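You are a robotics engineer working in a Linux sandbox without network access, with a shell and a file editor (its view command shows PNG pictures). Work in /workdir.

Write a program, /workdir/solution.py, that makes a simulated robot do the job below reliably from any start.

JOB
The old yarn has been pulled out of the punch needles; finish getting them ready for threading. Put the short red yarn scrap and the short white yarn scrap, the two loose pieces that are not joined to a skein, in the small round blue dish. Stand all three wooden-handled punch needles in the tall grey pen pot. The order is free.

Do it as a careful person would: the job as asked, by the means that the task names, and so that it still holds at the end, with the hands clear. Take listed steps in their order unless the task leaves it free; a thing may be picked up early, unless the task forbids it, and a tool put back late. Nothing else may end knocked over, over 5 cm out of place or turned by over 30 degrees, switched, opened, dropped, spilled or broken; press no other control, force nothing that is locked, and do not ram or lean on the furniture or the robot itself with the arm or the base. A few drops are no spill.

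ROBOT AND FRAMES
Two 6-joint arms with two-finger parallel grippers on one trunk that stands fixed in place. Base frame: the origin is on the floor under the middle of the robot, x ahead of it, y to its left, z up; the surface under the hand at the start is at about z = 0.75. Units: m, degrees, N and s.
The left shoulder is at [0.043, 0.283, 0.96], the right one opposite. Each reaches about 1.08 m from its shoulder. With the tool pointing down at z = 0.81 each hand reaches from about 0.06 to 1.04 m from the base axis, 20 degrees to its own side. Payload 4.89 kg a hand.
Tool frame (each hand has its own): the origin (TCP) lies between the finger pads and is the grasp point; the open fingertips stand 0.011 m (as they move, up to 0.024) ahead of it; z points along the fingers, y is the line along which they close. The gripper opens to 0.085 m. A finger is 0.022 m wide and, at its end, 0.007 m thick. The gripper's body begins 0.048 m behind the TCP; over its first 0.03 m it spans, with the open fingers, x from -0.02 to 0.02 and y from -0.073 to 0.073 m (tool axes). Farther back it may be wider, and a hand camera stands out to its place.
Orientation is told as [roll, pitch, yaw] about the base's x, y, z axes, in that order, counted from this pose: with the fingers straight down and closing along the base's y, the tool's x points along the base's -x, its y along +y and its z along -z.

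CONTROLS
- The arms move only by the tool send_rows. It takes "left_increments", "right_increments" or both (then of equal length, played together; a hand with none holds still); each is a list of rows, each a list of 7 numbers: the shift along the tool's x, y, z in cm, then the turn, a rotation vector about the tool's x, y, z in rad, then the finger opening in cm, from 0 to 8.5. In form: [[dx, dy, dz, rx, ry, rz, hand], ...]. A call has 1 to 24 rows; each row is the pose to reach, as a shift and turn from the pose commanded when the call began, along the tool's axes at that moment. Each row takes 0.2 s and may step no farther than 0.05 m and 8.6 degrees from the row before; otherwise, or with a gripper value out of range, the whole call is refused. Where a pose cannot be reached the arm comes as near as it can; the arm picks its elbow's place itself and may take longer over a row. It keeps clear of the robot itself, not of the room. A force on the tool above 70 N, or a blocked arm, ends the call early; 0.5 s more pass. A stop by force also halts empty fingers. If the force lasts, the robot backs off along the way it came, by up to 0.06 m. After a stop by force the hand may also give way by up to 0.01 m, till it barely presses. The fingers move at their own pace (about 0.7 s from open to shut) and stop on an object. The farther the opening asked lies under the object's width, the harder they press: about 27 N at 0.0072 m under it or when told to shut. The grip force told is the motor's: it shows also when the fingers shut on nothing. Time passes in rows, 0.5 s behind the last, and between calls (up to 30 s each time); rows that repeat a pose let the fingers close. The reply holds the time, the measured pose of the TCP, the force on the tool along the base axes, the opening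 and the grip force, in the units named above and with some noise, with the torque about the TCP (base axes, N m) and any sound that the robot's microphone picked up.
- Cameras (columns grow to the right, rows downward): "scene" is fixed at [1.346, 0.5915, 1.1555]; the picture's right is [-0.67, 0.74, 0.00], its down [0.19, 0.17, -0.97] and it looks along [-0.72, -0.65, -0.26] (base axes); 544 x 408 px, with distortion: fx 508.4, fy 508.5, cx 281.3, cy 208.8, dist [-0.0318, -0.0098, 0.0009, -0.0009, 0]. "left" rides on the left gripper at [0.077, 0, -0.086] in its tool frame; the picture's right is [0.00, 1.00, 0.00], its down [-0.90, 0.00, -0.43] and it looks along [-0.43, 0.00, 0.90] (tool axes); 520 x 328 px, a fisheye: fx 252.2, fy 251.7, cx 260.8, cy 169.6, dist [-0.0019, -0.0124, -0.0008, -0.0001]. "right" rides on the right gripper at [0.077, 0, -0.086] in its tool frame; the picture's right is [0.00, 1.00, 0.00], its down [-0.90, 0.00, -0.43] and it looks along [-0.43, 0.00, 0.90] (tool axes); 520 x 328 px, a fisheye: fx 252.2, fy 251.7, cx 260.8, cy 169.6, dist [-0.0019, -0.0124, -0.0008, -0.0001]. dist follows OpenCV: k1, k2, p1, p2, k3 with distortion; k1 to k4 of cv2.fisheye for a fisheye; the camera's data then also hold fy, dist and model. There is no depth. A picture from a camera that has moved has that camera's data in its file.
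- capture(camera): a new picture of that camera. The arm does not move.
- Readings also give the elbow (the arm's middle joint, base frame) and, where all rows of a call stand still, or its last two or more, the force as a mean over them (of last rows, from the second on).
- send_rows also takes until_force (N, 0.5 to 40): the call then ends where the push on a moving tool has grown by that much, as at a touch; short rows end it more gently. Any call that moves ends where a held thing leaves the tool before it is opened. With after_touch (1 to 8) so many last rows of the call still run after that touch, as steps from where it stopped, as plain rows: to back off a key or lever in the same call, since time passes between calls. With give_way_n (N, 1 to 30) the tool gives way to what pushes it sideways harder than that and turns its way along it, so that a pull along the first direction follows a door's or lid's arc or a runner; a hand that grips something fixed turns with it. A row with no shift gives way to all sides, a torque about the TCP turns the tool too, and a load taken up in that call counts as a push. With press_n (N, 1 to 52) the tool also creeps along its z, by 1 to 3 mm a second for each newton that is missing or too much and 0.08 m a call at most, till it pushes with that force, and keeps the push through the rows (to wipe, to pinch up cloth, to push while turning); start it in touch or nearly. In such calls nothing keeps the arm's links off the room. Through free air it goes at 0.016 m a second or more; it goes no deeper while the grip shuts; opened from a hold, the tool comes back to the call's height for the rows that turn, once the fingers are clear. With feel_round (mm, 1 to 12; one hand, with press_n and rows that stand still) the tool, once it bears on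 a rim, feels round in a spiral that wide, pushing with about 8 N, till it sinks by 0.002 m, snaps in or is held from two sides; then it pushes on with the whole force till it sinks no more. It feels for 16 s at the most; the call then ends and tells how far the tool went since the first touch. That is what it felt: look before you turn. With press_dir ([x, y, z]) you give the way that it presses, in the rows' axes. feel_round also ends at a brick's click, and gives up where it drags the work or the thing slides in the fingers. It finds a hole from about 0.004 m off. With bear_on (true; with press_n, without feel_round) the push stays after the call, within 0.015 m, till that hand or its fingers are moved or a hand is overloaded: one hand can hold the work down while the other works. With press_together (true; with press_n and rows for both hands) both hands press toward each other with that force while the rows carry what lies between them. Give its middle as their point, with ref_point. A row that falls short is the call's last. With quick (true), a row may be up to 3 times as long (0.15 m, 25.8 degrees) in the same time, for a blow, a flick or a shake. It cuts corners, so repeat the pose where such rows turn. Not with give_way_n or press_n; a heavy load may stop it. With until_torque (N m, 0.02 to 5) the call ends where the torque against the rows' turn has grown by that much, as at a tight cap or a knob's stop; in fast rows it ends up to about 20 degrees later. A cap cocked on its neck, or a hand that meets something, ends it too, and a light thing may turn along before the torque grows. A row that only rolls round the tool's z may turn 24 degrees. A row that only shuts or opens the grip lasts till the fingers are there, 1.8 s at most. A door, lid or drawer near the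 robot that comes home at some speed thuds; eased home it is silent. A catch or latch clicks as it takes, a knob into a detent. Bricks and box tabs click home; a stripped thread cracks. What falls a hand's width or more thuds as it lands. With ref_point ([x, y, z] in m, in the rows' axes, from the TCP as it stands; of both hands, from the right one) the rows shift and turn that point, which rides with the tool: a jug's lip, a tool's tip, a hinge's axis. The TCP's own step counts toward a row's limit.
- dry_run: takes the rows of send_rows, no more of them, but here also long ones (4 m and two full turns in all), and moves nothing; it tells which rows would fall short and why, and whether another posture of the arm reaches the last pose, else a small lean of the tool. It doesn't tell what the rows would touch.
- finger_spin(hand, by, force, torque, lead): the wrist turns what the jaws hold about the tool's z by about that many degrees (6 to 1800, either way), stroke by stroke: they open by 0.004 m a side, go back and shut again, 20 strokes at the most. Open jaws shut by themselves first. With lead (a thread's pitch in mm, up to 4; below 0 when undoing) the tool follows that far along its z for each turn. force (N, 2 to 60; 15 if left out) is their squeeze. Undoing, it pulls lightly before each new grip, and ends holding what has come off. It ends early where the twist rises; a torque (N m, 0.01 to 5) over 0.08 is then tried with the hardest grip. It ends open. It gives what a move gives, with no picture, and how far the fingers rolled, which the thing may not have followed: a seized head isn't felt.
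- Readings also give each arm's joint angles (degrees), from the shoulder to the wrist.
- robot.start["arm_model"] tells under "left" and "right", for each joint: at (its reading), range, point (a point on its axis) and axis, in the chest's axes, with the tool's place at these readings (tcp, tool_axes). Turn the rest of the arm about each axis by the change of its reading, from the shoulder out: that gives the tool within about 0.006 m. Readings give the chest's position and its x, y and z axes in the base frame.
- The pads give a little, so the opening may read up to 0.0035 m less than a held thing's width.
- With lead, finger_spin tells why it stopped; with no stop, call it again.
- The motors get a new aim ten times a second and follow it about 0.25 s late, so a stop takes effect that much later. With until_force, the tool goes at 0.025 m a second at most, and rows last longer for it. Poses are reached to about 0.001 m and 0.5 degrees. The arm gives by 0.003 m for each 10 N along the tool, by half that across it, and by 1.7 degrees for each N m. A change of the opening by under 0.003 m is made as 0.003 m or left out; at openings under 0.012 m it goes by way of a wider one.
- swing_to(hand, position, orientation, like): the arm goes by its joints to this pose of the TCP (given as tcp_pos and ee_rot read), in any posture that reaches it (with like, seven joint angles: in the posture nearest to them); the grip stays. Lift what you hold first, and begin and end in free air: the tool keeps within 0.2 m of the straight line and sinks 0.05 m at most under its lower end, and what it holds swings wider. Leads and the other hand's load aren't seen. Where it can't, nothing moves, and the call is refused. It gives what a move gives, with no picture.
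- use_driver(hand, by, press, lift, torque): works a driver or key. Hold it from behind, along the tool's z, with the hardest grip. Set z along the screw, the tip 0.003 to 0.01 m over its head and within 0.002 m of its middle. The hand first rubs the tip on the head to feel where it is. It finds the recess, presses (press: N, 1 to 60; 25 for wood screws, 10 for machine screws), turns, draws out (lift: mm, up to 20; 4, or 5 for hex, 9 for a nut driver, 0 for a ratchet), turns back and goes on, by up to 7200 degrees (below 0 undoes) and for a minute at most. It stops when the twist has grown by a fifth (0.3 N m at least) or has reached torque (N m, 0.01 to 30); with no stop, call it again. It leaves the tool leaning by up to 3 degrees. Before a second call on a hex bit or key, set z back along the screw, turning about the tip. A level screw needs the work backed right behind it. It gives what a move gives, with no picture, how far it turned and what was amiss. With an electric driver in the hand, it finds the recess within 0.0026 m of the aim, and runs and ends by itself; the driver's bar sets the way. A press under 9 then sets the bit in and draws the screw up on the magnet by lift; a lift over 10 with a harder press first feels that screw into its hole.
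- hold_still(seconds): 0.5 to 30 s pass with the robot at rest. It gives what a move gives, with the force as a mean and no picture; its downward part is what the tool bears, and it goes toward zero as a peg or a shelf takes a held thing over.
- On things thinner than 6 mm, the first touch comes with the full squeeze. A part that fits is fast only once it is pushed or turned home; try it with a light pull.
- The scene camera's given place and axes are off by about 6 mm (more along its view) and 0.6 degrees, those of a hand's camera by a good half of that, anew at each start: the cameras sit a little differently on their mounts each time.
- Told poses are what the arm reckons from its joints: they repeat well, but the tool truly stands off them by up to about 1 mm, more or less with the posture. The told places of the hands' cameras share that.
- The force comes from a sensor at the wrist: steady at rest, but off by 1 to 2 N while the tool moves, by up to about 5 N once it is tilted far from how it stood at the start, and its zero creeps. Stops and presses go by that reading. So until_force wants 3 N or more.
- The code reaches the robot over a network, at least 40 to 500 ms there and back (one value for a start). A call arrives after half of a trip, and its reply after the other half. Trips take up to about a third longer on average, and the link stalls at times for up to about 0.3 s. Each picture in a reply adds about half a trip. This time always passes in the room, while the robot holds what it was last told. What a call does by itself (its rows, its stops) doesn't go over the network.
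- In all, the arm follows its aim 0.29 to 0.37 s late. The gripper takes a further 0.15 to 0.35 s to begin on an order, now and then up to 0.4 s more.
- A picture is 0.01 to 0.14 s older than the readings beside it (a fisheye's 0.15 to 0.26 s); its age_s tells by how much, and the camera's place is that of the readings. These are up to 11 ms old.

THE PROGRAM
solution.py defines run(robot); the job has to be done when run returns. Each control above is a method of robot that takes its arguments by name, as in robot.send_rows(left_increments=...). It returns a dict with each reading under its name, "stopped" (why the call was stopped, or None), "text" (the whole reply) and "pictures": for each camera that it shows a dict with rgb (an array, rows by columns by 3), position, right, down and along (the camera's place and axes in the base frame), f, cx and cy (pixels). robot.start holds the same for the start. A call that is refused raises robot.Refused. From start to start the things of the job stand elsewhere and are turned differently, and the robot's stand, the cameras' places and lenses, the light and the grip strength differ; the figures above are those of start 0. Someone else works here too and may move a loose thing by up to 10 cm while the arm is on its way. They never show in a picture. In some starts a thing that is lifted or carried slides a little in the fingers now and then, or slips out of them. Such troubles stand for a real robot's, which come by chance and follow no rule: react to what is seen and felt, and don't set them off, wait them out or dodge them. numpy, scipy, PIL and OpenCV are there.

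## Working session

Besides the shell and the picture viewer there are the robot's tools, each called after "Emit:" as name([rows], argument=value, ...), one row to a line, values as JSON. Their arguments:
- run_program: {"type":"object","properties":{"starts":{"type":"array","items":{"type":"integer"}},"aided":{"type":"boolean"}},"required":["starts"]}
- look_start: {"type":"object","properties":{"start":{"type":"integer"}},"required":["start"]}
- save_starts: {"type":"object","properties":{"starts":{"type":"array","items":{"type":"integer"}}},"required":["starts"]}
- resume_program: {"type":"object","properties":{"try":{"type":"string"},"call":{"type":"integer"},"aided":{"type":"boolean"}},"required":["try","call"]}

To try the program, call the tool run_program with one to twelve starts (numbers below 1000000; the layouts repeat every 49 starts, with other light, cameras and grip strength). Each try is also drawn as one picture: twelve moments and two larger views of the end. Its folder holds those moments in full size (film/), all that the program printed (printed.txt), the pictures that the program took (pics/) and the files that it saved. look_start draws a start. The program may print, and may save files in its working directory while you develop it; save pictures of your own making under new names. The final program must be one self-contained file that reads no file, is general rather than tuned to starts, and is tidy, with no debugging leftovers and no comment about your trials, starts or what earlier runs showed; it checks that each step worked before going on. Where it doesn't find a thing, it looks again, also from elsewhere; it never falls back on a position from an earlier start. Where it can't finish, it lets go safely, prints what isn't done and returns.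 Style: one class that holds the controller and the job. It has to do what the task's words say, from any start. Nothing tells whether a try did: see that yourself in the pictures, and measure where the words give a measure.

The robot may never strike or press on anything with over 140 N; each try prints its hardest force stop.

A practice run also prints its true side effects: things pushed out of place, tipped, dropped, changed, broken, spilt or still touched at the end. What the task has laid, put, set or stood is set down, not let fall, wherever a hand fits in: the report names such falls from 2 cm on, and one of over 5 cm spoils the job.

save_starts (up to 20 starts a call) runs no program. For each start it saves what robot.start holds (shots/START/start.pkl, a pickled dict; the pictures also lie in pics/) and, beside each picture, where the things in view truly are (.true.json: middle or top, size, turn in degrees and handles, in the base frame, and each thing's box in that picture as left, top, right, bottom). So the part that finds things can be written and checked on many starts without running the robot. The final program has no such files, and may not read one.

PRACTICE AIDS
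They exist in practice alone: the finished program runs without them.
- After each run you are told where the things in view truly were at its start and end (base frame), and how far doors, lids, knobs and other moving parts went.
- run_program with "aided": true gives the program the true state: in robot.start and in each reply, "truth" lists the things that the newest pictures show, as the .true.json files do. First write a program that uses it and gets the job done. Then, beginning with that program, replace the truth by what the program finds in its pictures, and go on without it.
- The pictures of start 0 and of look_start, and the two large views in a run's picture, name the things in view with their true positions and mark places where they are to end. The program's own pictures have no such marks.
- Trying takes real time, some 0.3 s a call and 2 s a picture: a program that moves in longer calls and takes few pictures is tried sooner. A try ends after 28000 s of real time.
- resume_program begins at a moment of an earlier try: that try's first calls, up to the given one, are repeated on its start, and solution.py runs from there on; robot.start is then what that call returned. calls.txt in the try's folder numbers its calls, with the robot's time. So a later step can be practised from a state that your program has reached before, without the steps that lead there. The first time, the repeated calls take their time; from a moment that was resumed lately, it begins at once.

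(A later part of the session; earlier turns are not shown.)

Emit:
run_program(starts=[980,985,991,996,1002,1007])

```text
start 980: the program ran to its end; ended at 255 s after 119 calls; force stops 0; side effects: none; picture: runs/025_start980/film.png
truly, at the start (base frame, m): white yarn scrap middle [0.492, -0.001, 0.753]; dish for yarn ends middle [0.709, 0.067, 0.773], turned 134.0 degrees; red yarn scrap middle [0.502, 0.116, 0.753]; punch needle middle [0.901, -0.017, 0.764], turned 171.0 degrees; pen pot middle [1.048, 0.145, 0.799], turned 12.0 degrees; punch needle middle [0.899, 0.014, 0.764], turned 168.0 degrees; punch needle middle [0.892, 0.049, 0.764], turned 170.0 degrees; red yarn middle [0.695, 0.211, 0.753]; yarn skein middle [0.664, 0.4, 0.79], turned 90.0 degrees
truly, at the end (base frame, m): white yarn scrap middle [0.707, 0.065, 0.763]; dish for yarn ends middle [0.709, 0.067, 0.773], turned 134.0 degrees; red yarn scrap middle [0.711, 0.071, 0.764]; punch needle middle [1.039, 0.128, 0.819], turned 172.0 degrees; pen pot middle [1.047, 0.145, 0.799], turned 13.0 degrees; punch needle middle [1.047, 0.166, 0.821], turned 169.0 degrees; punch needle middle [1.039, 0.148, 0.813], turned 174.0 degrees; red yarn middle [0.695, 0.211, 0.753]; yarn skein middle [0.664, 0.4, 0.79], turned 90.0 degrees
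truly, parts that move: phone holder's jaw slides from 0 (shut) to 20 (open) mm: -0 at the start, -0 to -0 on the way, -0 at the end
Done: scraps in the dish, needles in the pen pot.

start 985: the program ran to its end; ended at 300 s after 119 calls; force stops 0; side effects: none; picture: runs/025_start985/film.png
truly, at the start (base frame, m): white yarn scrap middle [0.442, -0.051, 0.753]; dish for yarn ends middle [0.623, -0.058, 0.773], turned 98.0 degrees; red yarn scrap middle [0.452, 0.066, 0.753]; punch needle middle [0.851, -0.067, 0.764], turned 171.0 degrees; pen pot middle [0.811, 0.151, 0.799], turned 121.0 degrees; punch needle middle [0.849, -0.036, 0.764], turned 168.0 degrees; punch needle middle [0.842, -0.001, 0.764], turned 170.0 degrees; embroidery frame middle [0.845, -0.379, 0.787], turned 90.0 degrees; yarn skein middle [0.614, 0.35, 0.79], turned 90.0 degrees; red yarn middle [0.645, 0.161, 0.753]
truly, at the end (base frame, m): white yarn scrap middle [0.619, -0.055, 0.76]; dish for yarn ends middle [0.623, -0.058, 0.773], turned 98.0 degrees; red yarn scrap middle [0.634, -0.049, 0.764]; punch needle middle [0.809, 0.173, 0.819], turned 172.0 degrees; pen pot middle [0.81, 0.153, 0.799], turned 121.0 degrees; punch needle middle [0.803, 0.134, 0.82], turned 179.0 degrees; punch needle middle [0.802, 0.155, 0.813], turned 174.0 degrees; yarn skein middle [0.614, 0.35, 0.79], turned 90.0 degrees; red yarn middle [0.645, 0.161, 0.753]; yarn skein middle [0.739, 0.38, 0.79], turned 90.0 degrees
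truly, parts that move: phone holder's jaw slides from 0 (shut) to 20 (open) mm: -0 at the start, -0 to -0 on the way, -0 at the end
Done: scraps in the dish, needles in the pen pot.

start 991: the program ran to its end; ended at 276 s after 119 calls; force stops 0; side effects: none; picture: runs/025_start991/film.png
truly, at the start (base frame, m): white yarn scrap middle [0.492, -0.051, 0.753]; dish for yarn ends middle [0.713, -0.047, 0.773], turned 46.0 degrees; red yarn scrap middle [0.502, 0.066, 0.753]; punch needle middle [0.901, -0.067, 0.764], turned 171.0 degrees; pen pot middle [1.034, 0.083, 0.799], turned 135.0 degrees; punch needle middle [0.899, -0.036, 0.764], turned 168.0 degrees; punch needle middle [0.892, -0.001, 0.764], turned 170.0 degrees; yarn skein middle [0.664, 0.35, 0.79], turned 90.0 degrees; red yarn middle [0.695, 0.161, 0.753]; embroidery frame middle [0.895, -0.379, 0.787], turned 90.0 degrees; yarn skein middle [0.789, 0.38, 0.79], turned 90.0 degrees
truly, at the end (base frame, m): white yarn scrap middle [0.714, -0.045, 0.767]; dish for yarn ends middle [0.713, -0.047, 0.773], turned 46.0 degrees; red yarn scrap middle [0.711, -0.042, 0.764]; punch needle middle [1.023, 0.066, 0.819], turned 171.0 degrees; pen pot middle [1.032, 0.083, 0.799], turned 136.0 degrees; punch needle middle [1.032, 0.102, 0.82], turned 163.0 degrees; punch needle middle [1.024, 0.085, 0.813], turned 167.0 degrees; yarn skein middle [0.664, 0.35, 0.79], turned 90.0 degrees; red yarn middle [0.695, 0.161, 0.753]
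truly, parts that move: phone holder's jaw slides from 0 (shut) to 20 (open) mm: -0 at the start, -0 to -0 on the way, -0 at the end
Done: scraps in the dish, needles in the pen pot.

start 996: the program ran to its end; ended at 260 s after 119 calls; force stops 0; side effects: none; picture: runs/025_start996/film.png
truly, at the start (base frame, m): white yarn scrap middle [0.442, -0.051, 0.753]; dish for yarn ends middle [0.679, -0.001, 0.773], turned -32.0 degrees; red yarn scrap middle [0.452, 0.066, 0.753]; punch needle middle [0.851, -0.067, 0.764], turned 171.0 degrees; pen pot middle [0.819, 0.122, 0.799], turned -61.0 degrees; punch needle middle [0.849, -0.036, 0.764], turned 168.0 degrees; punch needle middle [0.842, -0.001, 0.764], turned 170.0 degrees; yarn skein middle [0.614, 0.35, 0.79], turned 90.0 degrees; red yarn middle [0.645, 0.161, 0.753]; yarn skein middle [0.739, 0.38, 0.79], turned 90.0 degrees; phone holder's jaw middle [1.019, 0.201, 1.034], slid to -0.0 (shut 0.0, open 0.02); black yarn middle [0.862, 0.246, 0.754]
truly, at the end (base frame, m): white yarn scrap middle [0.676, 0.001, 0.762]; dish for yarn ends middle [0.679, -0.001, 0.773], turned -31.0 degrees; red yarn scrap middle [0.673, 0.005, 0.765]; punch needle middle [0.81, 0.104, 0.819], turned 173.0 degrees; pen pot middle [0.817, 0.122, 0.799], turned -62.0 degrees; punch needle middle [0.815, 0.141, 0.82], turned 170.0 degrees; punch needle middle [0.809, 0.123, 0.812], turned 177.0 degrees; yarn skein middle [0.614, 0.35, 0.79], turned 90.0 degrees; red yarn middle [0.645, 0.161, 0.753]; yarn skein middle [0.739, 0.38, 0.79], turned 90.0 degrees
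truly, parts that move: phone holder's jaw slides from 0 (shut) to 20 (open) mm: -0 at the start, -0 to -0 on the way, -0 at the end
Done: scraps in the dish, needles in the pen pot.

start 1002: the program ran to its end; ended at 307 s after 119 calls; force stops 0; side effects: none; picture: runs/025_start1002/film.png
truly, at the start (base frame, m): white yarn scrap middle [0.442, -0.001, 0.753]; dish for yarn ends middle [0.609, 0.051, 0.773], turned -57.0 degrees; red yarn scrap middle [0.452, 0.116, 0.753]; punch needle middle [0.851, -0.017, 0.764], turned 171.0 degrees; pen pot middle [0.947, 0.162, 0.799], turned -69.0 degrees; punch needle middle [0.849, 0.014, 0.764], turned 168.0 degrees; punch needle middle [0.842, 0.049, 0.764], turned 170.0 degrees; yarn skein middle [0.614, 0.4, 0.79], turned 90.0 degrees; embroidery frame middle [0.845, -0.33, 0.787], turned 90.0 degrees; red yarn middle [0.645, 0.211, 0.753]; yarn skein middle [0.739, 0.43, 0.79], turned 90.0 degrees
truly, at the end (base frame, m): white yarn scrap middle [0.603, 0.051, 0.76]; dish for yarn ends middle [0.609, 0.051, 0.773], turned -57.0 degrees; red yarn scrap middle [0.607, 0.058, 0.764]; punch needle middle [0.939, 0.146, 0.819], turned 174.0 degrees; pen pot middle [0.946, 0.163, 0.799], turned -68.0 degrees; punch needle middle [0.943, 0.183, 0.821], turned 177.0 degrees; punch needle middle [0.938, 0.165, 0.813], turned 176.0 degrees; red yarn middle [0.645, 0.211, 0.753]; yarn skein middle [0.614, 0.4, 0.79], turned 90.0 degrees
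truly, parts that move: phone holder's jaw slides from 0 (shut) to 20 (open) mm: -0 at the start, -0 to -0 on the way, -0 at the end
Done: scraps in the dish, needles in the pen pot.

start 1007: the program ran to its end; ended at 268 s after 119 calls; force stops 0; side effects: none; picture: runs/025_start1007/film.png
truly, at the start (base frame, m): white yarn scrap middle [0.442, -0.051, 0.753]; dish for yarn ends middle [0.599, 0.019, 0.773], turned 146.0 degrees; red yarn scrap middle [0.452, 0.066, 0.753]; punch needle middle [0.851, -0.067, 0.764], turned 171.0 degrees; pen pot middle [0.988, 0.167, 0.799], turned -98.0 degrees; punch needle middle [0.849, -0.036, 0.764], turned 168.0 degrees; punch needle middle [0.842, -0.001, 0.764], turned 170.0 degrees; yarn skein middle [0.614, 0.35, 0.79], turned 90.0 degrees; red yarn middle [0.645, 0.161, 0.753]; yarn skein middle [0.739, 0.38, 0.79], turned 90.0 degrees; embroidery frame middle [0.845, -0.379, 0.787], turned 90.0 degrees
truly, at the end (base frame, m): white yarn scrap middle [0.595, 0.019, 0.761]; dish for yarn ends middle [0.599, 0.019, 0.773], turned 146.0 degrees; red yarn scrap middle [0.596, 0.027, 0.765]; punch needle middle [0.979, 0.151, 0.819], turned 173.0 degrees; pen pot middle [0.987, 0.169, 0.799], turned -98.0 degrees; punch needle middle [0.984, 0.189, 0.821], turned 174.0 degrees; punch needle middle [0.979, 0.171, 0.812], turned 172.0 degrees; yarn skein middle [0.614, 0.35, 0.79], turned 90.0 degrees; red yarn middle [0.645, 0.161, 0.753]; yarn skein middle [0.739, 0.38, 0.79], turned 90.0 degrees
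truly, parts that move: phone holder's jaw slides from 0 (shut) to 20 (open) mm: -0 at the start, -0 to -0 on the way, -0 at the end
Done: scraps in the dish, needles in the pen pot.
```

Emit:
run_program(starts=[30,31,32,33,34,35,36,37,38])

```text
start 30: the program ran to its end; ended at 360 s after 159 calls; force stops 0; side effects: none; picture: runs/026_start30/film.png
truly, at the start (base frame, m): white yarn scrap middle [0.492, -0.001, 0.753]; dish for yarn ends middle [0.722, 0.041, 0.773], turned 94.0 degrees; red yarn scrap middle [0.502, 0.116, 0.753]; punch needle middle [0.901, -0.017, 0.764], turned 171.0 degrees; pen pot middle [0.923, 0.212, 0.799], turned 174.0 degrees; punch needle middle [0.899, 0.014, 0.764], turned 168.0 degrees; punch needle middle [0.892, 0.049, 0.764], turned 170.0 degrees; yarn skein middle [0.664, 0.4, 0.79], turned 90.0 degrees; red yarn middle [0.695, 0.211, 0.753]; yarn skein middle [0.789, 0.43, 0.79], turned 90.0 degrees; black yarn middle [0.912, 0.296, 0.754]
truly, at the end (base frame, m): white yarn scrap middle [0.714, 0.04, 0.763]; dish for yarn ends middle [0.722, 0.041, 0.773], turned 94.0 degrees; red yarn scrap middle [0.725, 0.045, 0.765]; punch needle middle [0.917, 0.195, 0.819], turned 177.0 degrees; pen pot middle [0.922, 0.213, 0.799], turned 173.0 degrees; punch needle middle [0.918, 0.233, 0.821], turned -174.0 degrees; punch needle middle [0.914, 0.215, 0.812], turned -180.0 degrees; red yarn middle [0.695, 0.211, 0.753]; yarn skein middle [0.664, 0.4, 0.79], turned 90.0 degrees
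truly, parts that move: phone holder's jaw slides from 0 (shut) to 20 (open) mm: -0 at the start, -0 to -0 on the way, -0 at the end
Trying again: the needle did not get into the pot
Trying again: the needle did not get into the pot
Done: scraps in the dish, needles in the pen pot.

start 31: the program ran to its end; ended at 687 s after 315 calls; force stops 0; side effects: none; picture: runs/026_start31/film.png
truly, at the start (base frame, m): white yarn scrap middle [0.442, -0.051, 0.753]; dish for yarn ends middle [0.634, 0.014, 0.773], turned 75.0 degrees; red yarn scrap middle [0.452, 0.066, 0.753]; punch needle middle [0.851, -0.067, 0.764], turned 171.0 degrees; pen pot middle [0.935, 0.156, 0.799], turned -143.0 degrees; punch needle middle [0.849, -0.036, 0.764], turned 168.0 degrees; punch needle middle [0.842, -0.001, 0.764], turned 170.0 degrees; yarn skein middle [0.614, 0.35, 0.79], turned 90.0 degrees; yarn skein middle [0.739, 0.38, 0.79], turned 90.0 degrees; red yarn middle [0.645, 0.161, 0.753]; black yarn middle [0.862, 0.246, 0.754]; phone holder's jaw middle [1.019, 0.201, 1.034], slid to -0.0 (shut 0.0, open 0.02); marker pen middle [0.92, 0.315, 0.759], turned 168.0 degrees
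truly, at the end (base frame, m): white yarn scrap middle [0.635, 0.014, 0.762]; dish for yarn ends middle [0.634, 0.014, 0.773], turned 75.0 degrees; red yarn scrap middle [0.633, 0.021, 0.763]; punch needle middle [0.851, -0.067, 0.764], turned 171.0 degrees; pen pot middle [0.935, 0.156, 0.799], turned -143.0 degrees; punch needle middle [0.928, 0.158, 0.808], turned 177.0 degrees; punch needle middle [0.842, -0.001, 0.764], turned 170.0 degrees; yarn skein middle [0.614, 0.35, 0.79], turned 90.0 degrees; red yarn middle [0.645, 0.161, 0.753]; yarn skein middle [0.739, 0.38, 0.79], turned 90.0 degrees
truly, parts that move: phone holder's jaw slides from 0 (shut) to 20 (open) mm: -0 at the start, -0 to -0 on the way, -0 at the end
  return _methods._mean(a, axis=axis, dtype=dtype,
  ret = um.true_divide(
Trying again: the needle no longer lies where it was seen
Trying again: the needle no longer lies where it was seen
Trying again: the needle no longer lies where it was seen
Trying again: the needle no longer lies where it was seen
Trying again: the needle no longer lies where it was seen
Trying again: the needle no longer lies where it was seen
Trying again: the needle no longer lies where it was seen
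Trying again: the needle no longer lies where it was seen
Trying again: the needle no longer lies where it was seen
Trying again: the needle no longer lies where it was seen
Trying again: the needle no longer lies where it was seen
Trying again: the needle no longer lies where it was seen
Trying again: the needle no longer lies where it was seen
Trying again: the needle no longer lies where it was seen
Trying again: the needle no longer lies where it was seen
Trying again: the needle no longer lies where it was seen
Trying again: the needle no longer lies where it was seen
Not done: the red scrap is not in the dish; not all needles are seen to stand in the pen pot

start 32: the program ran to its end; ended at 288 s after 119 calls; force stops 0; side effects: none; picture: runs/026_start32/film.png
truly, at the start (base frame, m): white yarn scrap middle [0.392, -0.051, 0.753]; dish for yarn ends middle [0.627, -0.016, 0.773], turned 92.0 degrees; red yarn scrap middle [0.402, 0.066, 0.753]; punch needle middle [0.801, -0.067, 0.764], turned 171.0 degrees; pen pot middle [0.842, 0.129, 0.799], turned -158.0 degrees; punch needle middle [0.799, -0.036, 0.764], turned 168.0 degrees; punch needle middle [0.792, -0.001, 0.764], turned 170.0 degrees; yarn skein middle [0.564, 0.35, 0.79], turned 90.0 degrees; embroidery frame middle [0.795, -0.38, 0.787], turned 90.0 degrees; phone holder's jaw middle [0.969, 0.201, 1.034], slid to -0.0 (shut 0.0, open 0.02); yarn skein middle [0.689, 0.38, 0.79], turned 90.0 degrees; red yarn middle [0.595, 0.161, 0.753]; black yarn middle [0.812, 0.246, 0.754]; marker pen middle [0.87, 0.315, 0.759], turned 168.0 degrees
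truly, at the end (base frame, m): white yarn scrap middle [0.627, -0.018, 0.763]; dish for yarn ends middle [0.627, -0.016, 0.773], turned 92.0 degrees; red yarn scrap middle [0.624, -0.011, 0.764]; punch needle middle [0.833, 0.109, 0.819], turned 169.0 degrees; pen pot middle [0.841, 0.127, 0.799], turned -158.0 degrees; punch needle middle [0.837, 0.146, 0.82], turned 169.0 degrees; punch needle middle [0.833, 0.128, 0.812], turned 172.0 degrees; yarn skein middle [0.564, 0.35, 0.79], turned 90.0 degrees; red yarn middle [0.595, 0.161, 0.753]; yarn skein middle [0.689, 0.38, 0.79], turned 90.0 degrees
truly, parts that move: phone holder's jaw slides from 0 (shut) to 20 (open) mm: -0 at the start, -0 to -0 on the way, -0 at the end
Done: scraps in the dish, needles in the pen pot.

start 33: the program ran to its end; ended at 257 s after 121 calls; force stops 0; side effects: none; picture: runs/026_start33/film.png
truly, at the start (base frame, m): white yarn scrap middle [0.392, -0.101, 0.753]; dish for yarn ends middle [0.552, -0.087, 0.773], turned 55.0 degrees; red yarn scrap middle [0.402, 0.016, 0.753]; punch needle middle [0.801, -0.117, 0.764], turned 171.0 degrees; pen pot middle [0.873, 0.086, 0.799], turned 82.0 degrees; punch needle middle [0.799, -0.086, 0.764], turned 168.0 degrees; punch needle middle [0.792, -0.051, 0.764], turned 170.0 degrees; yarn skein middle [0.564, 0.3, 0.79], turned 90.0 degrees; red yarn middle [0.595, 0.111, 0.753]; yarn skein middle [0.689, 0.33, 0.79], turned 90.0 degrees; phone holder's jaw middle [0.969, 0.152, 1.034], slid to -0.0 (shut 0.0, open 0.02); black yarn middle [0.811, 0.197, 0.754]; embroidery frame middle [0.795, -0.429, 0.787], turned 90.0 degrees; marker pen middle [0.87, 0.265, 0.759], turned 168.0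 degrees
truly, at the end (base frame, m): white yarn scrap middle [0.546, -0.087, 0.76]; dish for yarn ends middle [0.552, -0.087, 0.773], turned 55.0 degrees; red yarn scrap middle [0.552, -0.08, 0.763]; punch needle middle [0.864, 0.071, 0.819], turned 169.0 degrees; pen pot middle [0.872, 0.089, 0.799], turned 81.0 degrees; punch needle middle [0.871, 0.108, 0.82], turned 170.0 degrees; punch needle middle [0.864, 0.091, 0.812], turned 171.0 degrees; yarn skein middle [0.564, 0.3, 0.79], turned 90.0 degrees; red yarn middle [0.595, 0.111, 0.753]; yarn skein middle [0.689, 0.33, 0.79], turned 90.0 degrees; embroidery frame middle [0.795, -0.429, 0.787], turned 90.0 degrees
truly, parts that move: phone holder's jaw slides from 0 (shut) to 20 (open) mm: -0 at the start, -0 to -0 on the way, -0 at the end
Done: scraps in the dish, needles in the pen pot.

start 34: the program ran to its end; ended at 308 s after 139 calls; force stops 0; side effects: none; picture: runs/026_start34/film.png
truly, at the start (base frame, m): white yarn scrap middle [0.442, -0.051, 0.753]; dish for yarn ends middle [0.672, -0.044, 0.773], turned -158.0 degrees; red yarn scrap middle [0.452, 0.066, 0.753]; punch needle middle [0.851, -0.067, 0.764], turned 171.0 degrees; pen pot middle [0.989, 0.002, 0.799], turned -55.0 degrees; punch needle middle [0.849, -0.036, 0.764], turned 168.0 degrees; punch needle middle [0.842, -0.001, 0.764], turned 170.0 degrees; red yarn middle [0.645, 0.161, 0.753]; yarn skein middle [0.614, 0.35, 0.79], turned 90.0 degrees; yarn skein middle [0.739, 0.38, 0.79], turned 90.0 degrees
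truly, at the end (base frame, m): white yarn scrap middle [0.668, -0.044, 0.761]; dish for yarn ends middle [0.672, -0.044, 0.773], turned -158.0 degrees; red yarn scrap middle [0.663, -0.042, 0.767]; punch needle middle [0.977, -0.011, 0.819], turned 160.0 degrees; pen pot middle [0.988, 0.004, 0.799], turned -55.0 degrees; punch needle middle [0.982, 0.008, 0.808], turned 165.0 degrees; punch needle middle [0.989, 0.024, 0.823], turned 175.0 degrees; yarn skein middle [0.614, 0.35, 0.79], turned 90.0 degrees; red yarn middle [0.645, 0.161, 0.753]; yarn skein middle [0.739, 0.38, 0.79], turned 90.0 degrees
truly, parts that move: phone holder's jaw slides from 0 (shut) to 20 (open) mm: -0 at the start, -0 to -0 on the way, -0 at the end
Trying again: the needle cannot be stood in the pot as it is held
Done: scraps in the dish, needles in the pen pot.

start 35: the program ran to its end; ended at 327 s after 139 calls; force stops 0; side effects: none; picture: runs/026_start35/film.png
truly, at the start (base frame, m): white yarn scrap middle [0.442, -0.001, 0.753]; dish for yarn ends middle [0.797, 0.163, 0.773], turned 66.0 degrees; red yarn scrap middle [0.452, 0.116, 0.753]; punch needle middle [0.851, -0.017, 0.764], turned 171.0 degrees; pen pot middle [0.989, 0.038, 0.799], turned 21.0 degrees; punch needle middle [0.849, 0.014, 0.764], turned 168.0 degrees; punch needle middle [0.842, 0.049, 0.764], turned 170.0 degrees; yarn skein middle [0.614, 0.4, 0.79], turned 90.0 degrees; red yarn middle [0.645, 0.211, 0.753]; yarn skein middle [0.739, 0.43, 0.79], turned 90.0 degrees; phone holder's jaw middle [1.019, 0.251, 1.034], slid to -0.0 (shut 0.0, open 0.02)
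truly, at the end (base frame, m): white yarn scrap middle [0.793, 0.162, 0.76]; dish for yarn ends middle [0.797, 0.163, 0.773], turned 66.0 degrees; red yarn scrap middle [0.795, 0.17, 0.764]; punch needle middle [0.98, 0.023, 0.819], turned 170.0 degrees; pen pot middle [0.989, 0.04, 0.799], turned 21.0 degrees; punch needle middle [0.981, 0.042, 0.808], turned 172.0 degrees; punch needle middle [0.985, 0.06, 0.823], turned 179.0 degrees; red yarn middle [0.645, 0.211, 0.753]; yarn skein middle [0.614, 0.4, 0.79], turned 90.0 degrees
truly, parts that move: phone holder's jaw slides from 0 (shut) to 20 (open) mm: -0 at the start, -0 to -0 on the way, -0 at the end
Done: scraps in the dish, needles in the pen pot.

start 36: the program ran to its end; ended at 265 s after 119 calls; force stops 0; side effects: none; picture: runs/026_start36/film.png
truly, at the start (base frame, m): white yarn scrap middle [0.442, -0.051, 0.753]; dish for yarn ends middle [0.659, -0.056, 0.773], turned -56.0 degrees; red yarn scrap middle [0.452, 0.066, 0.753]; punch needle middle [0.851, -0.067, 0.764], turned 171.0 degrees; pen pot middle [0.84, 0.146, 0.799], turned 91.0 degrees; punch needle middle [0.849, -0.036, 0.764], turned 168.0 degrees; punch needle middle [0.842, -0.001, 0.764], turned 170.0 degrees; red yarn middle [0.645, 0.161, 0.753]; yarn skein middle [0.614, 0.35, 0.79], turned 90.0 degrees
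truly, at the end (base frame, m): white yarn scrap middle [0.653, -0.054, 0.761]; dish for yarn ends middle [0.659, -0.056, 0.773], turned -56.0 degrees; red yarn scrap middle [0.658, -0.048, 0.765]; punch needle middle [0.839, 0.165, 0.819], turned 173.0 degrees; pen pot middle [0.839, 0.145, 0.799], turned 90.0 degrees; punch needle middle [0.832, 0.127, 0.82], turned -178.0 degrees; punch needle middle [0.831, 0.146, 0.813], turned 168.0 degrees; yarn skein middle [0.614, 0.35, 0.79], turned 90.0 degrees; red yarn middle [0.645, 0.161, 0.753]; yarn skein middle [0.739, 0.38, 0.79], turned 90.0 degrees
truly, parts that move: phone holder's jaw slides from 0 (shut) to 20 (open) mm: -0 at the start, -0 to -0 on the way, -0 at the end
Done: scraps in the dish, needles in the pen pot.

start 37: the program ran to its end; ended at 269 s after 119 calls; force stops 0; side effects: none; picture: runs/026_start37/film.png
truly, at the start (base frame, m): white yarn scrap middle [0.442, -0.101, 0.753]; dish for yarn ends middle [0.615, -0.069, 0.773], turned -4.0 degrees; red yarn scrap middle [0.452, 0.016, 0.753]; punch needle middle [0.851, -0.117, 0.764], turned 171.0 degrees; pen pot middle [0.973, 0.106, 0.799], turned 172.0 degrees; punch needle middle [0.849, -0.086, 0.764], turned 168.0 degrees; punch needle middle [0.842, -0.051, 0.764], turned 170.0 degrees; yarn skein middle [0.614, 0.3, 0.79], turned 90.0 degrees; red yarn middle [0.645, 0.111, 0.753]; yarn skein middle [0.739, 0.33, 0.79], turned 90.0 degrees; embroidery frame middle [0.845, -0.429, 0.787], turned 90.0 degrees; black yarn middle [0.861, 0.197, 0.754]; phone holder's jaw middle [1.019, 0.152, 1.034], slid to -0.0 (shut 0.0, open 0.02); marker pen middle [0.92, 0.265, 0.759], turned 168.0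 degrees
truly, at the end (base frame, m): white yarn scrap middle [0.611, -0.068, 0.761]; dish for yarn ends middle [0.615, -0.069, 0.773], turned -4.0 degrees; red yarn scrap middle [0.612, -0.06, 0.766]; punch needle middle [0.965, 0.088, 0.819], turned 172.0 degrees; pen pot middle [0.973, 0.106, 0.799], turned 172.0 degrees; punch needle middle [0.97, 0.126, 0.82], turned 171.0 degrees; punch needle middle [0.965, 0.107, 0.812], turned 173.0 degrees; yarn skein middle [0.614, 0.3, 0.79], turned 90.0 degrees; red yarn middle [0.645, 0.111, 0.753]; yarn skein middle [0.739, 0.33, 0.79], turned 90.0 degrees
truly, parts that move: phone holder's jaw slides from 0 (shut) to 20 (open) mm: -0 at the start, -0 to -0 on the way, -0 at the end
Done: scraps in the dish, needles in the pen pot.

start 38: the program ran to its end; ended at 258 s after 119 calls; force stops 0; side effects: none; picture: runs/026_start38/film.png
truly, at the start (base frame, m): white yarn scrap middle [0.442, -0.101, 0.753]; dish for yarn ends middle [0.611, -0.04, 0.773], turned -153.0 degrees; red yarn scrap middle [0.452, 0.016, 0.753]; punch needle middle [0.851, -0.117, 0.764], turned 171.0 degrees; pen pot middle [0.894, 0.084, 0.799], turned 121.0 degrees; punch needle middle [0.849, -0.086, 0.764], turned 168.0 degrees; punch needle middle [0.842, -0.051, 0.764], turned 170.0 degrees; yarn skein middle [0.614, 0.3, 0.79], turned 90.0 degrees; yarn skein middle [0.739, 0.33, 0.79], turned 90.0 degrees; red yarn middle [0.645, 0.111, 0.753]; black yarn middle [0.862, 0.196, 0.754]
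truly, at the end (base frame, m): white yarn scrap middle [0.605, -0.041, 0.76]; dish for yarn ends middle [0.611, -0.04, 0.773], turned -153.0 degrees; red yarn scrap middle [0.61, -0.034, 0.763]; punch needle middle [0.885, 0.066, 0.819], turned 168.0 degrees; pen pot middle [0.893, 0.084, 0.799], turned 120.0 degrees; punch needle middle [0.892, 0.104, 0.821], turned 165.0 degrees; punch needle middle [0.886, 0.086, 0.813], turned 171.0 degrees; yarn skein middle [0.614, 0.3, 0.79], turned 90.0 degrees; red yarn middle [0.645, 0.111, 0.753]; yarn skein middle [0.739, 0.33, 0.79], turned 90.0 degrees
truly, parts that move: phone holder's jaw slides from 0 (shut) to 20 (open) mm: -0 at the start, -0 to -0 on the way, -0 at the end
Done: scraps in the dish, needles in the pen pot.
```

```bash
cd /workdir; ls runs/026_start31; ls runs/026_start31/pics | grep png | tr '\n' ' ' | head -c 3000; echo; head -130 runs/026_start31/calls.txt | cut -c1-150; cat dev/off.py
```

```text
calls.txt
film
film.png
pics
printed.txt
solution.py
000_left.png 000_right.png 000_scene.png 005_left.png 008_left.png 010_left.png 011_left.png 014_left.png 017_left.png 019_left.png 027_left.png 029_left.png 039_left.png 042_left.png 044_left.png 047_left.png 055_left.png 057_left.png 067_left.png 069_left.png 080_left.png 082_left.png 093_left.png 095_left.png 105_left.png 107_left.png 118_left.png 120_left.png 130_left.png 132_left.png 141_left.png 144_left.png 153_left.png 155_left.png 165_left.png 167_left.png 176_left.png 178_left.png 180_left.png 187_left.png 189_left.png 194_left.png 199_left.png 201_left.png 204_left.png 206_left.png 208_left.png 210_left.png 212_left.png 214_left.png 216_left.png 218_left.png 222_left.png 225_left.png 227_left.png 229_left.png 231_left.png 234_left.png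 236_left.png 238_left.png 240_left.png 242_left.png 244_left.png 246_left.png 250_left.png 253_left.png 255_left.png 257_left.png 259_left.png 261_left.png 264_left.png 266_left.png 269_left.png 272_left.png 274_left.png 276_left.png 279_left.png 281_left.png 283_left.png 285_left.png 287_left.png 289_left.png 291_left.png 293_left.png 295_left.png 298_left.png 300_left.png 303_left.png 306_left.png 308_left.png 310_left.png 313_left.png 315_left.png 317_left.png 319_left.png 321_left.png 323_left.png 325_left.png 327_left.png 329_left.png 331_left.png 334_left.png 336_left.png 338_left.png 340_left.png 342_left.png 344_left.png 346_left.png 348_left.png 350_left.png 354_left.png 357_left.png 359_left.png 361_left.png 
1 3.9 s send_rows
2 9.5 s send_rows
3 13.4 s send_rows
4 13.4 s capture
5 16.6 s send_rows
6 16.7 s capture
7 19.0 s send_rows
8 19.0 s capture
9 19.4 s capture
10 22.9 s send_rows
11 23.0 s capture
12 28.4 s send_rows
13 28.4 s capture
14 31.1 s send_rows
15 31.1 s capture
16 33.4 s send_rows
17 35.8 s send_rows
18 36.7 s send_rows
19 38.6 s send_rows
20 42.1 s send_rows
21 42.2 s capture
22 46.2 s send_rows
23 46.2 s capture
24 51.9 s send_rows
25 54.2 s send_rows
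26 56.1 s send_rows
27 57.8 s send_rows
28 63.3 s send_rows
29 65.7 s send_rows
30 65.7 s capture
31 68.9 s send_rows
32 69.0 s capture
33 72.2 s send_rows
34 72.3 s capture
35 74.9 s send_rows
36 74.9 s capture
37 77.1 s send_rows
38 79.5 s send_rows
39 80.4 s send_rows
40 82.3 s send_rows
41 85.9 s send_rows
42 85.9 s capture
43 89.9 s send_rows
44 89.9 s capture
45 95.6 s send_rows
46 97.9 s send_rows
47 99.6 s send_rows
48 101.3 s send_rows
49 106.9 s send_rows
50 108.6 s send_rows
51 108.6 s capture
52 111.8 s send_rows
53 111.9 s capture
54 118.3 s send_rows
55 120.5 s send_rows
56 122.4 s send_rows
57 126.9 s send_rows
58 128.6 s send_rows
59 130.3 s send_rows
60 135.1 s send_rows
61 135.1 s capture
62 138.3 s send_rows
63 138.4 s capture
64 144.8 s send_rows
65 146.9 s send_rows
66 148.9 s send_rows
67 153.4 s send_rows
68 155.1 s send_rows
69 156.8 s send_rows
70 161.6 s send_rows
71 161.6 s capture
72 164.8 s send_rows
73 164.8 s capture
74 171.2 s send_rows
75 173.4 s send_rows
76 175.3 s send_rows
77 179.8 s send_rows
78 181.5 s send_rows
79 183.2 s send_rows
80 187.8 s send_rows
81 187.8 s capture
82 191.0 s send_rows
83 191.1 s capture
84 197.3 s send_rows
85 199.4 s send_rows
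86 201.3 s send_rows
87 205.8 s send_rows
88 207.5 s send_rows
89 209.2 s send_rows
90 214.0 s send_rows
91 214.0 s capture
92 217.2 s send_rows
93 217.2 s capture
94 223.5 s send_rows
95 225.7 s send_rows
96 227.4 s send_rows
97 231.9 s send_rows
98 233.6 s send_rows
99 235.3 s send_rows
100 240.1 s send_rows
101 240.1 s capture
102 243.2 s send_rows
103 243.3 s capture
104 250.2 s send_rows
105 252.3 s send_rows
106 254.0 s send_rows
107 258.5 s send_rows
108 260.2 s send_rows
109 262.0 s send_rows
110 266.7 s send_rows
111 266.8 s capture
112 270.0 s send_rows
113 270.0 s capture
114 277.0 s send_rows
115 279.1 s send_rows
116 281.1 s send_rows
117 285.6 s send_rows
118 287.3 s send_rows
119 289.0 s send_rows
120 293.8 s send_rows
121 293.8 s capture
122 297.0 s send_rows
123 297.1 s capture
124 303.6 s send_rows
125 305.7 s send_rows
126 307.6 s send_rows
127 312.1 s send_rows
128 313.9 s send_rows
129 315.6 s send_rows
130 320.1 s send_rows
from common import *
import time,sys
np.set_printoptions(suppress=True,linewidth=200,precision=2)
ns={}
exec(open('/workdir/dev/src/a_head.py').read()+''.join(open('/workdir/dev/src/'+f).read() for f in('b_move.py','c_see.py','d_job.py')),ns)
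globals().update({k:v for k,v in ns.items() if not k.startswith('__')})
class Off(Job):
    def __init__(s): s.mount=CAMERA; s.balance=np.ones(3); s.dish=s.pot=s.needle=None; s.skein_yarn=[]; s.used_gaps=[]; s.foot=np.array([.06,.42,.96]); s.stood=0
    def measured(s): return s.e['pose']
    def width(s): return s.e['width']
    def pic(s,e): s.e=e; return s.develop(dict(e,rgb=rgb(e)))
def runs(g):
    D=data(g)
    try: C=pickle.load(open('/workdir/dev/mount.pkl','rb'))
    except Exception: C={}
    for r in sorted(set(e['run'] for e in D)):
        es=[e for e in D if e['run']==r]; j=Off()
        if 'mount' in es[-1]: j.mount=es[-1]['mount']
        elif r in C: j.mount=C[r]
        else:
            j.mount=j.mount+j.find_mount([j.pic(e) for e in es[:2]]); C[r]=j.mount; pickle.dump(C,open('/workdir/dev/mount.pkl','wb'))
        j.balance=j.find_balance(dict(rgb=rgb(es[1])))
        j.bias=np.mean([e['pose'][0]+e['pose'][1]@CAMERA-e['position'] for e in es if e['hand']=='left'],0)
        yield r,j,es
def stat(n,v):
    v=np.array(v,float); print(n,len(v),'mean',v.mean(0),'sd',v.std(0),'min',v.min(0),'max',v.max(0))
def skein(j,es):
    j.pot=None; sc=j.find_scrap(j.pic(es[3]),'red'); st=[]
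    if sc is not None:
        for e in es[2:4]: st+=[p for L,p,_ in j.find_yarn(j.pic(e),'red') if L>.07 and np.median(gap_to(p,sc))>.02]
    j.skein_yarn=[q for p in st for q in p]
def yarnpic(j,e,col,name):
    p=j.pic(e); im=p['rgb'].copy(); j.pot=e['pot']
    for u,v in j.project(p,np.reshape(j.skein_yarn,(-1,3))[::25]): cv2.circle(im,(int(u),int(v)),1,(0,0,255),1)
    Y=j.find_yarn(p,col)
    for L,pts,_ in Y:
        for u,v in j.project(p,pts[::9]): cv2.circle(im,(int(u),int(v)),0,(0,255,0),1)
    return label(im,name+' %.0f '%e['t']+e['tag'][:11]+str([(round(L,2),bool(l)) for L,_,l in Y]))
```

View /workdir/runs/026_start31/film.png

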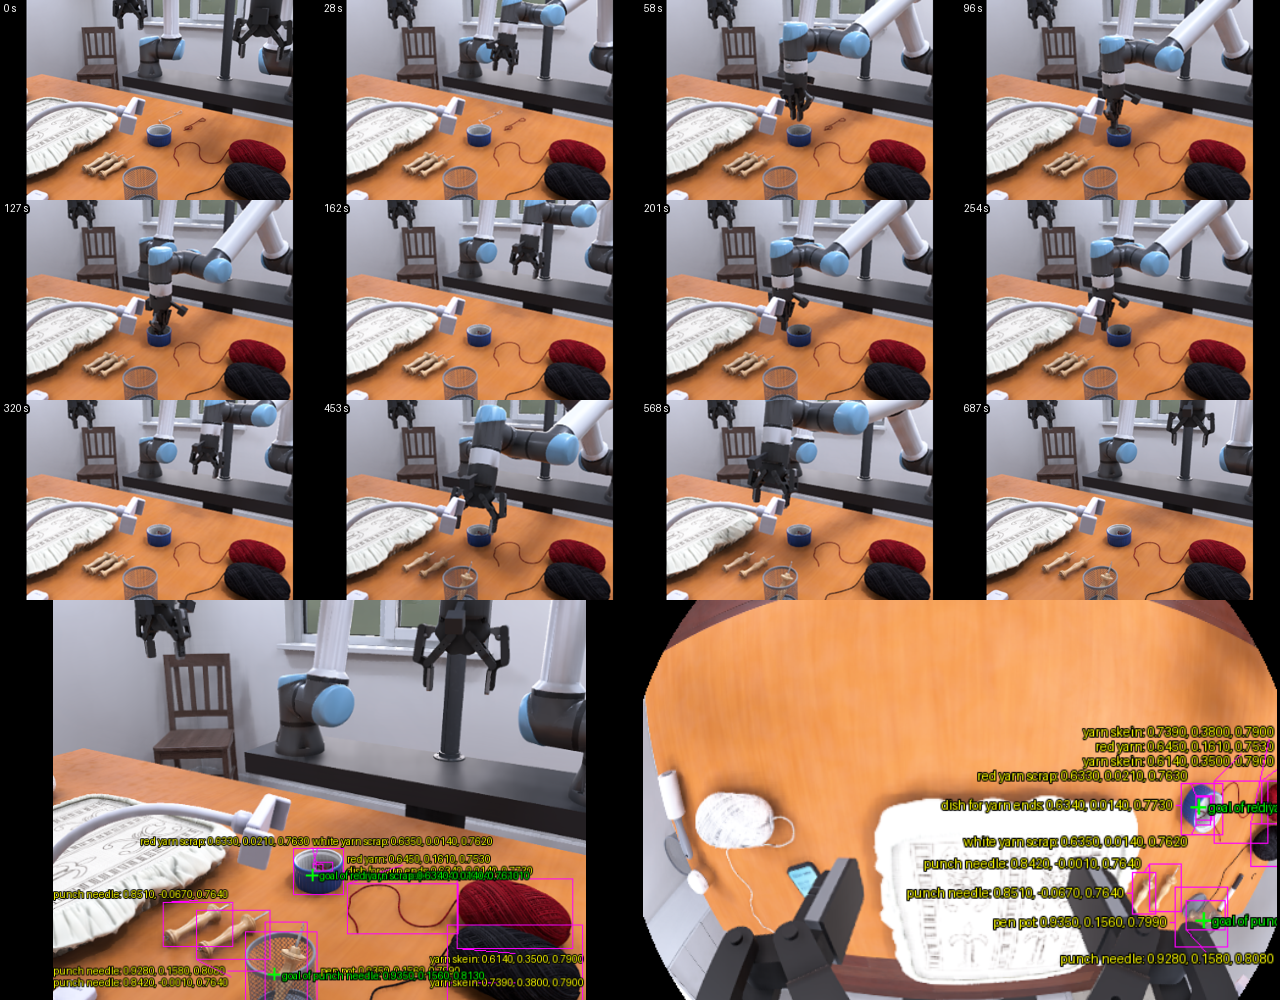

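```bash
cd /workdir; cat dev/common.py | head -60; cat runs/026_start31/pics/057_left.json; python - <<'EOF'
import cv2,numpy as np
n=['008','011','057','069','176','178','180','206','208']
ims=[cv2.imread(f'runs/026_start31/pics/{k}_left.png') for k in n]
for im,k in zip(ims,n): cv2.putText(im,k,(5,20),0,.7,(0,255,0),2)
cv2.imwrite('view/a.png',np.vstack([np.hstack(ims[i:i+3]) for i in (0,3,6)]))
EOF
```

```text
import pickle, json, numpy as np, cv2, glob
def load(s):
    d=pickle.load(open(f'/workdir/shots/{s}/start.pkl','rb'))
    th={}
    for c in ('scene','left','right'):
        for t in json.load(open(f'/workdir/shots/{s}/pics/000_{c}.true.json'))['things']:
            th[(t['name'],tuple(t['centre']))]=t
    return d,list(th.values())
def save(name,img): cv2.imwrite('/workdir/view/'+name,img[...,::-1] if img.ndim==3 else img)
def grid(ims,n):
    h=max(i.shape[0] for i in ims); w=max(i.shape[1] for i in ims)
    out=np.zeros((h*((len(ims)+n-1)//n),w*n,3),np.uint8)
    for k,i in enumerate(ims):
        if i.ndim==2: i=np.dstack([i]*3)
        out[k//n*h:k//n*h+i.shape[0],k%n*w:k%n*w+i.shape[1]]=i
    return out
def project(p,P):
    P=np.asarray(P,float); d=P-np.array(p['position']); x=d@np.array(p['right']); y=d@np.array(p['down']); z=d@np.array(p['along']); k=p['dist']
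    if p['model']=='fisheye':
        r=np.hypot(x,y)+1e-12; t=np.arctan2(r,z); t2=t*t
        s=t*(1+t2*(k[0]+t2*(k[1]+t2*(k[2]+t2*k[3]))))/r
        return np.stack([p['cx']+p['f']*x*s,p['cy']+p['fy']*y*s],-1)
    a,b=x/z,y/z; r2=a*a+b*b; s=1+r2*(k[0]+r2*(k[1]+r2*k[4]))
    return np.stack([p['cx']+p['f']*(a*s+2*k[2]*a*b+k[3]*(r2+2*a*a)),p['cy']+p['fy']*(b*s+k[2]*(r2+2*b*b)+2*k[3]*a*b)],-1)
def rays(p,uv):
    uv=np.asarray(uv,float).reshape(-1,2)
    K=np.array([[p['f'],0,p['cx']],[0,p['fy'],p['cy']],[0,0,1]])
    if p['model']=='fisheye': n=cv2.fisheye.undistortPoints(uv[:,None],K,np.array(p['dist'],float))[:,0]
    else: n=cv2.undistortPoints(uv[:,None],K,np.array(p['dist'],float))[:,0]
    d=n[:,:1]*np.array(p['right'])+n[:,1:]*np.array(p['down'])+np.array(p['along'])
    return d/np.linalg.norm(d,axis=1,keepdims=True)
def pics(run,cam=''):
    out=[]
    for f in sorted(glob.glob(f'/workdir/runs/{run}*/pics/*{cam}.png')):
        p=json.load(open(f[:-4]+'.json')); 
        for k in ('position','right','down','along','dist'): p[k]=np.array(p[k],float)
        p['rgb']=cv2.imread(f)[...,::-1].copy(); p['file']=f; out.append(p)
    return out
def warp(p,P):
    uv=project(p,P).astype(np.float32); return cv2.remap(p['rgb'],uv[...,0],uv[...,1],cv2.INTER_CUBIC)
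def data(run):
    out=[]
    for d in sorted(glob.glob(f'/workdir/runs/{run}')):
        try: D=pickle.load(open(d+'/data.pkl','rb'))
        except Exception: continue
        F=[f for f in sorted(glob.glob(d+'/pics/*.png')) if '/000_' not in f]
        for e,f in zip(D,F): e['file']=f; e['run']=d.split('/')[-1]; out.append(e)
    return out
def rgb(e): return cv2.imread(e['file'])[...,::-1].copy()
def label(im,t):
    im=np.ascontiguousarray(im); cv2.putText(im,t,(5,15),0,0.45,(0,255,0),1); return im
{"position": [0.6711, 0.01, 1.0762], "right": [-0.1378, -0.9904, 0.0056], "down": [-0.8932, 0.1268, 0.4313], "along": [-0.4279, 0.0544, -0.9022], "f": 252.2, "cx": 260.8, "cy": 169.6, "fy": 251.7, "dist": [-0.0019, -0.0124, -0.0008, -0.0001], "model": "fisheye", "age_s": 0.206}
```

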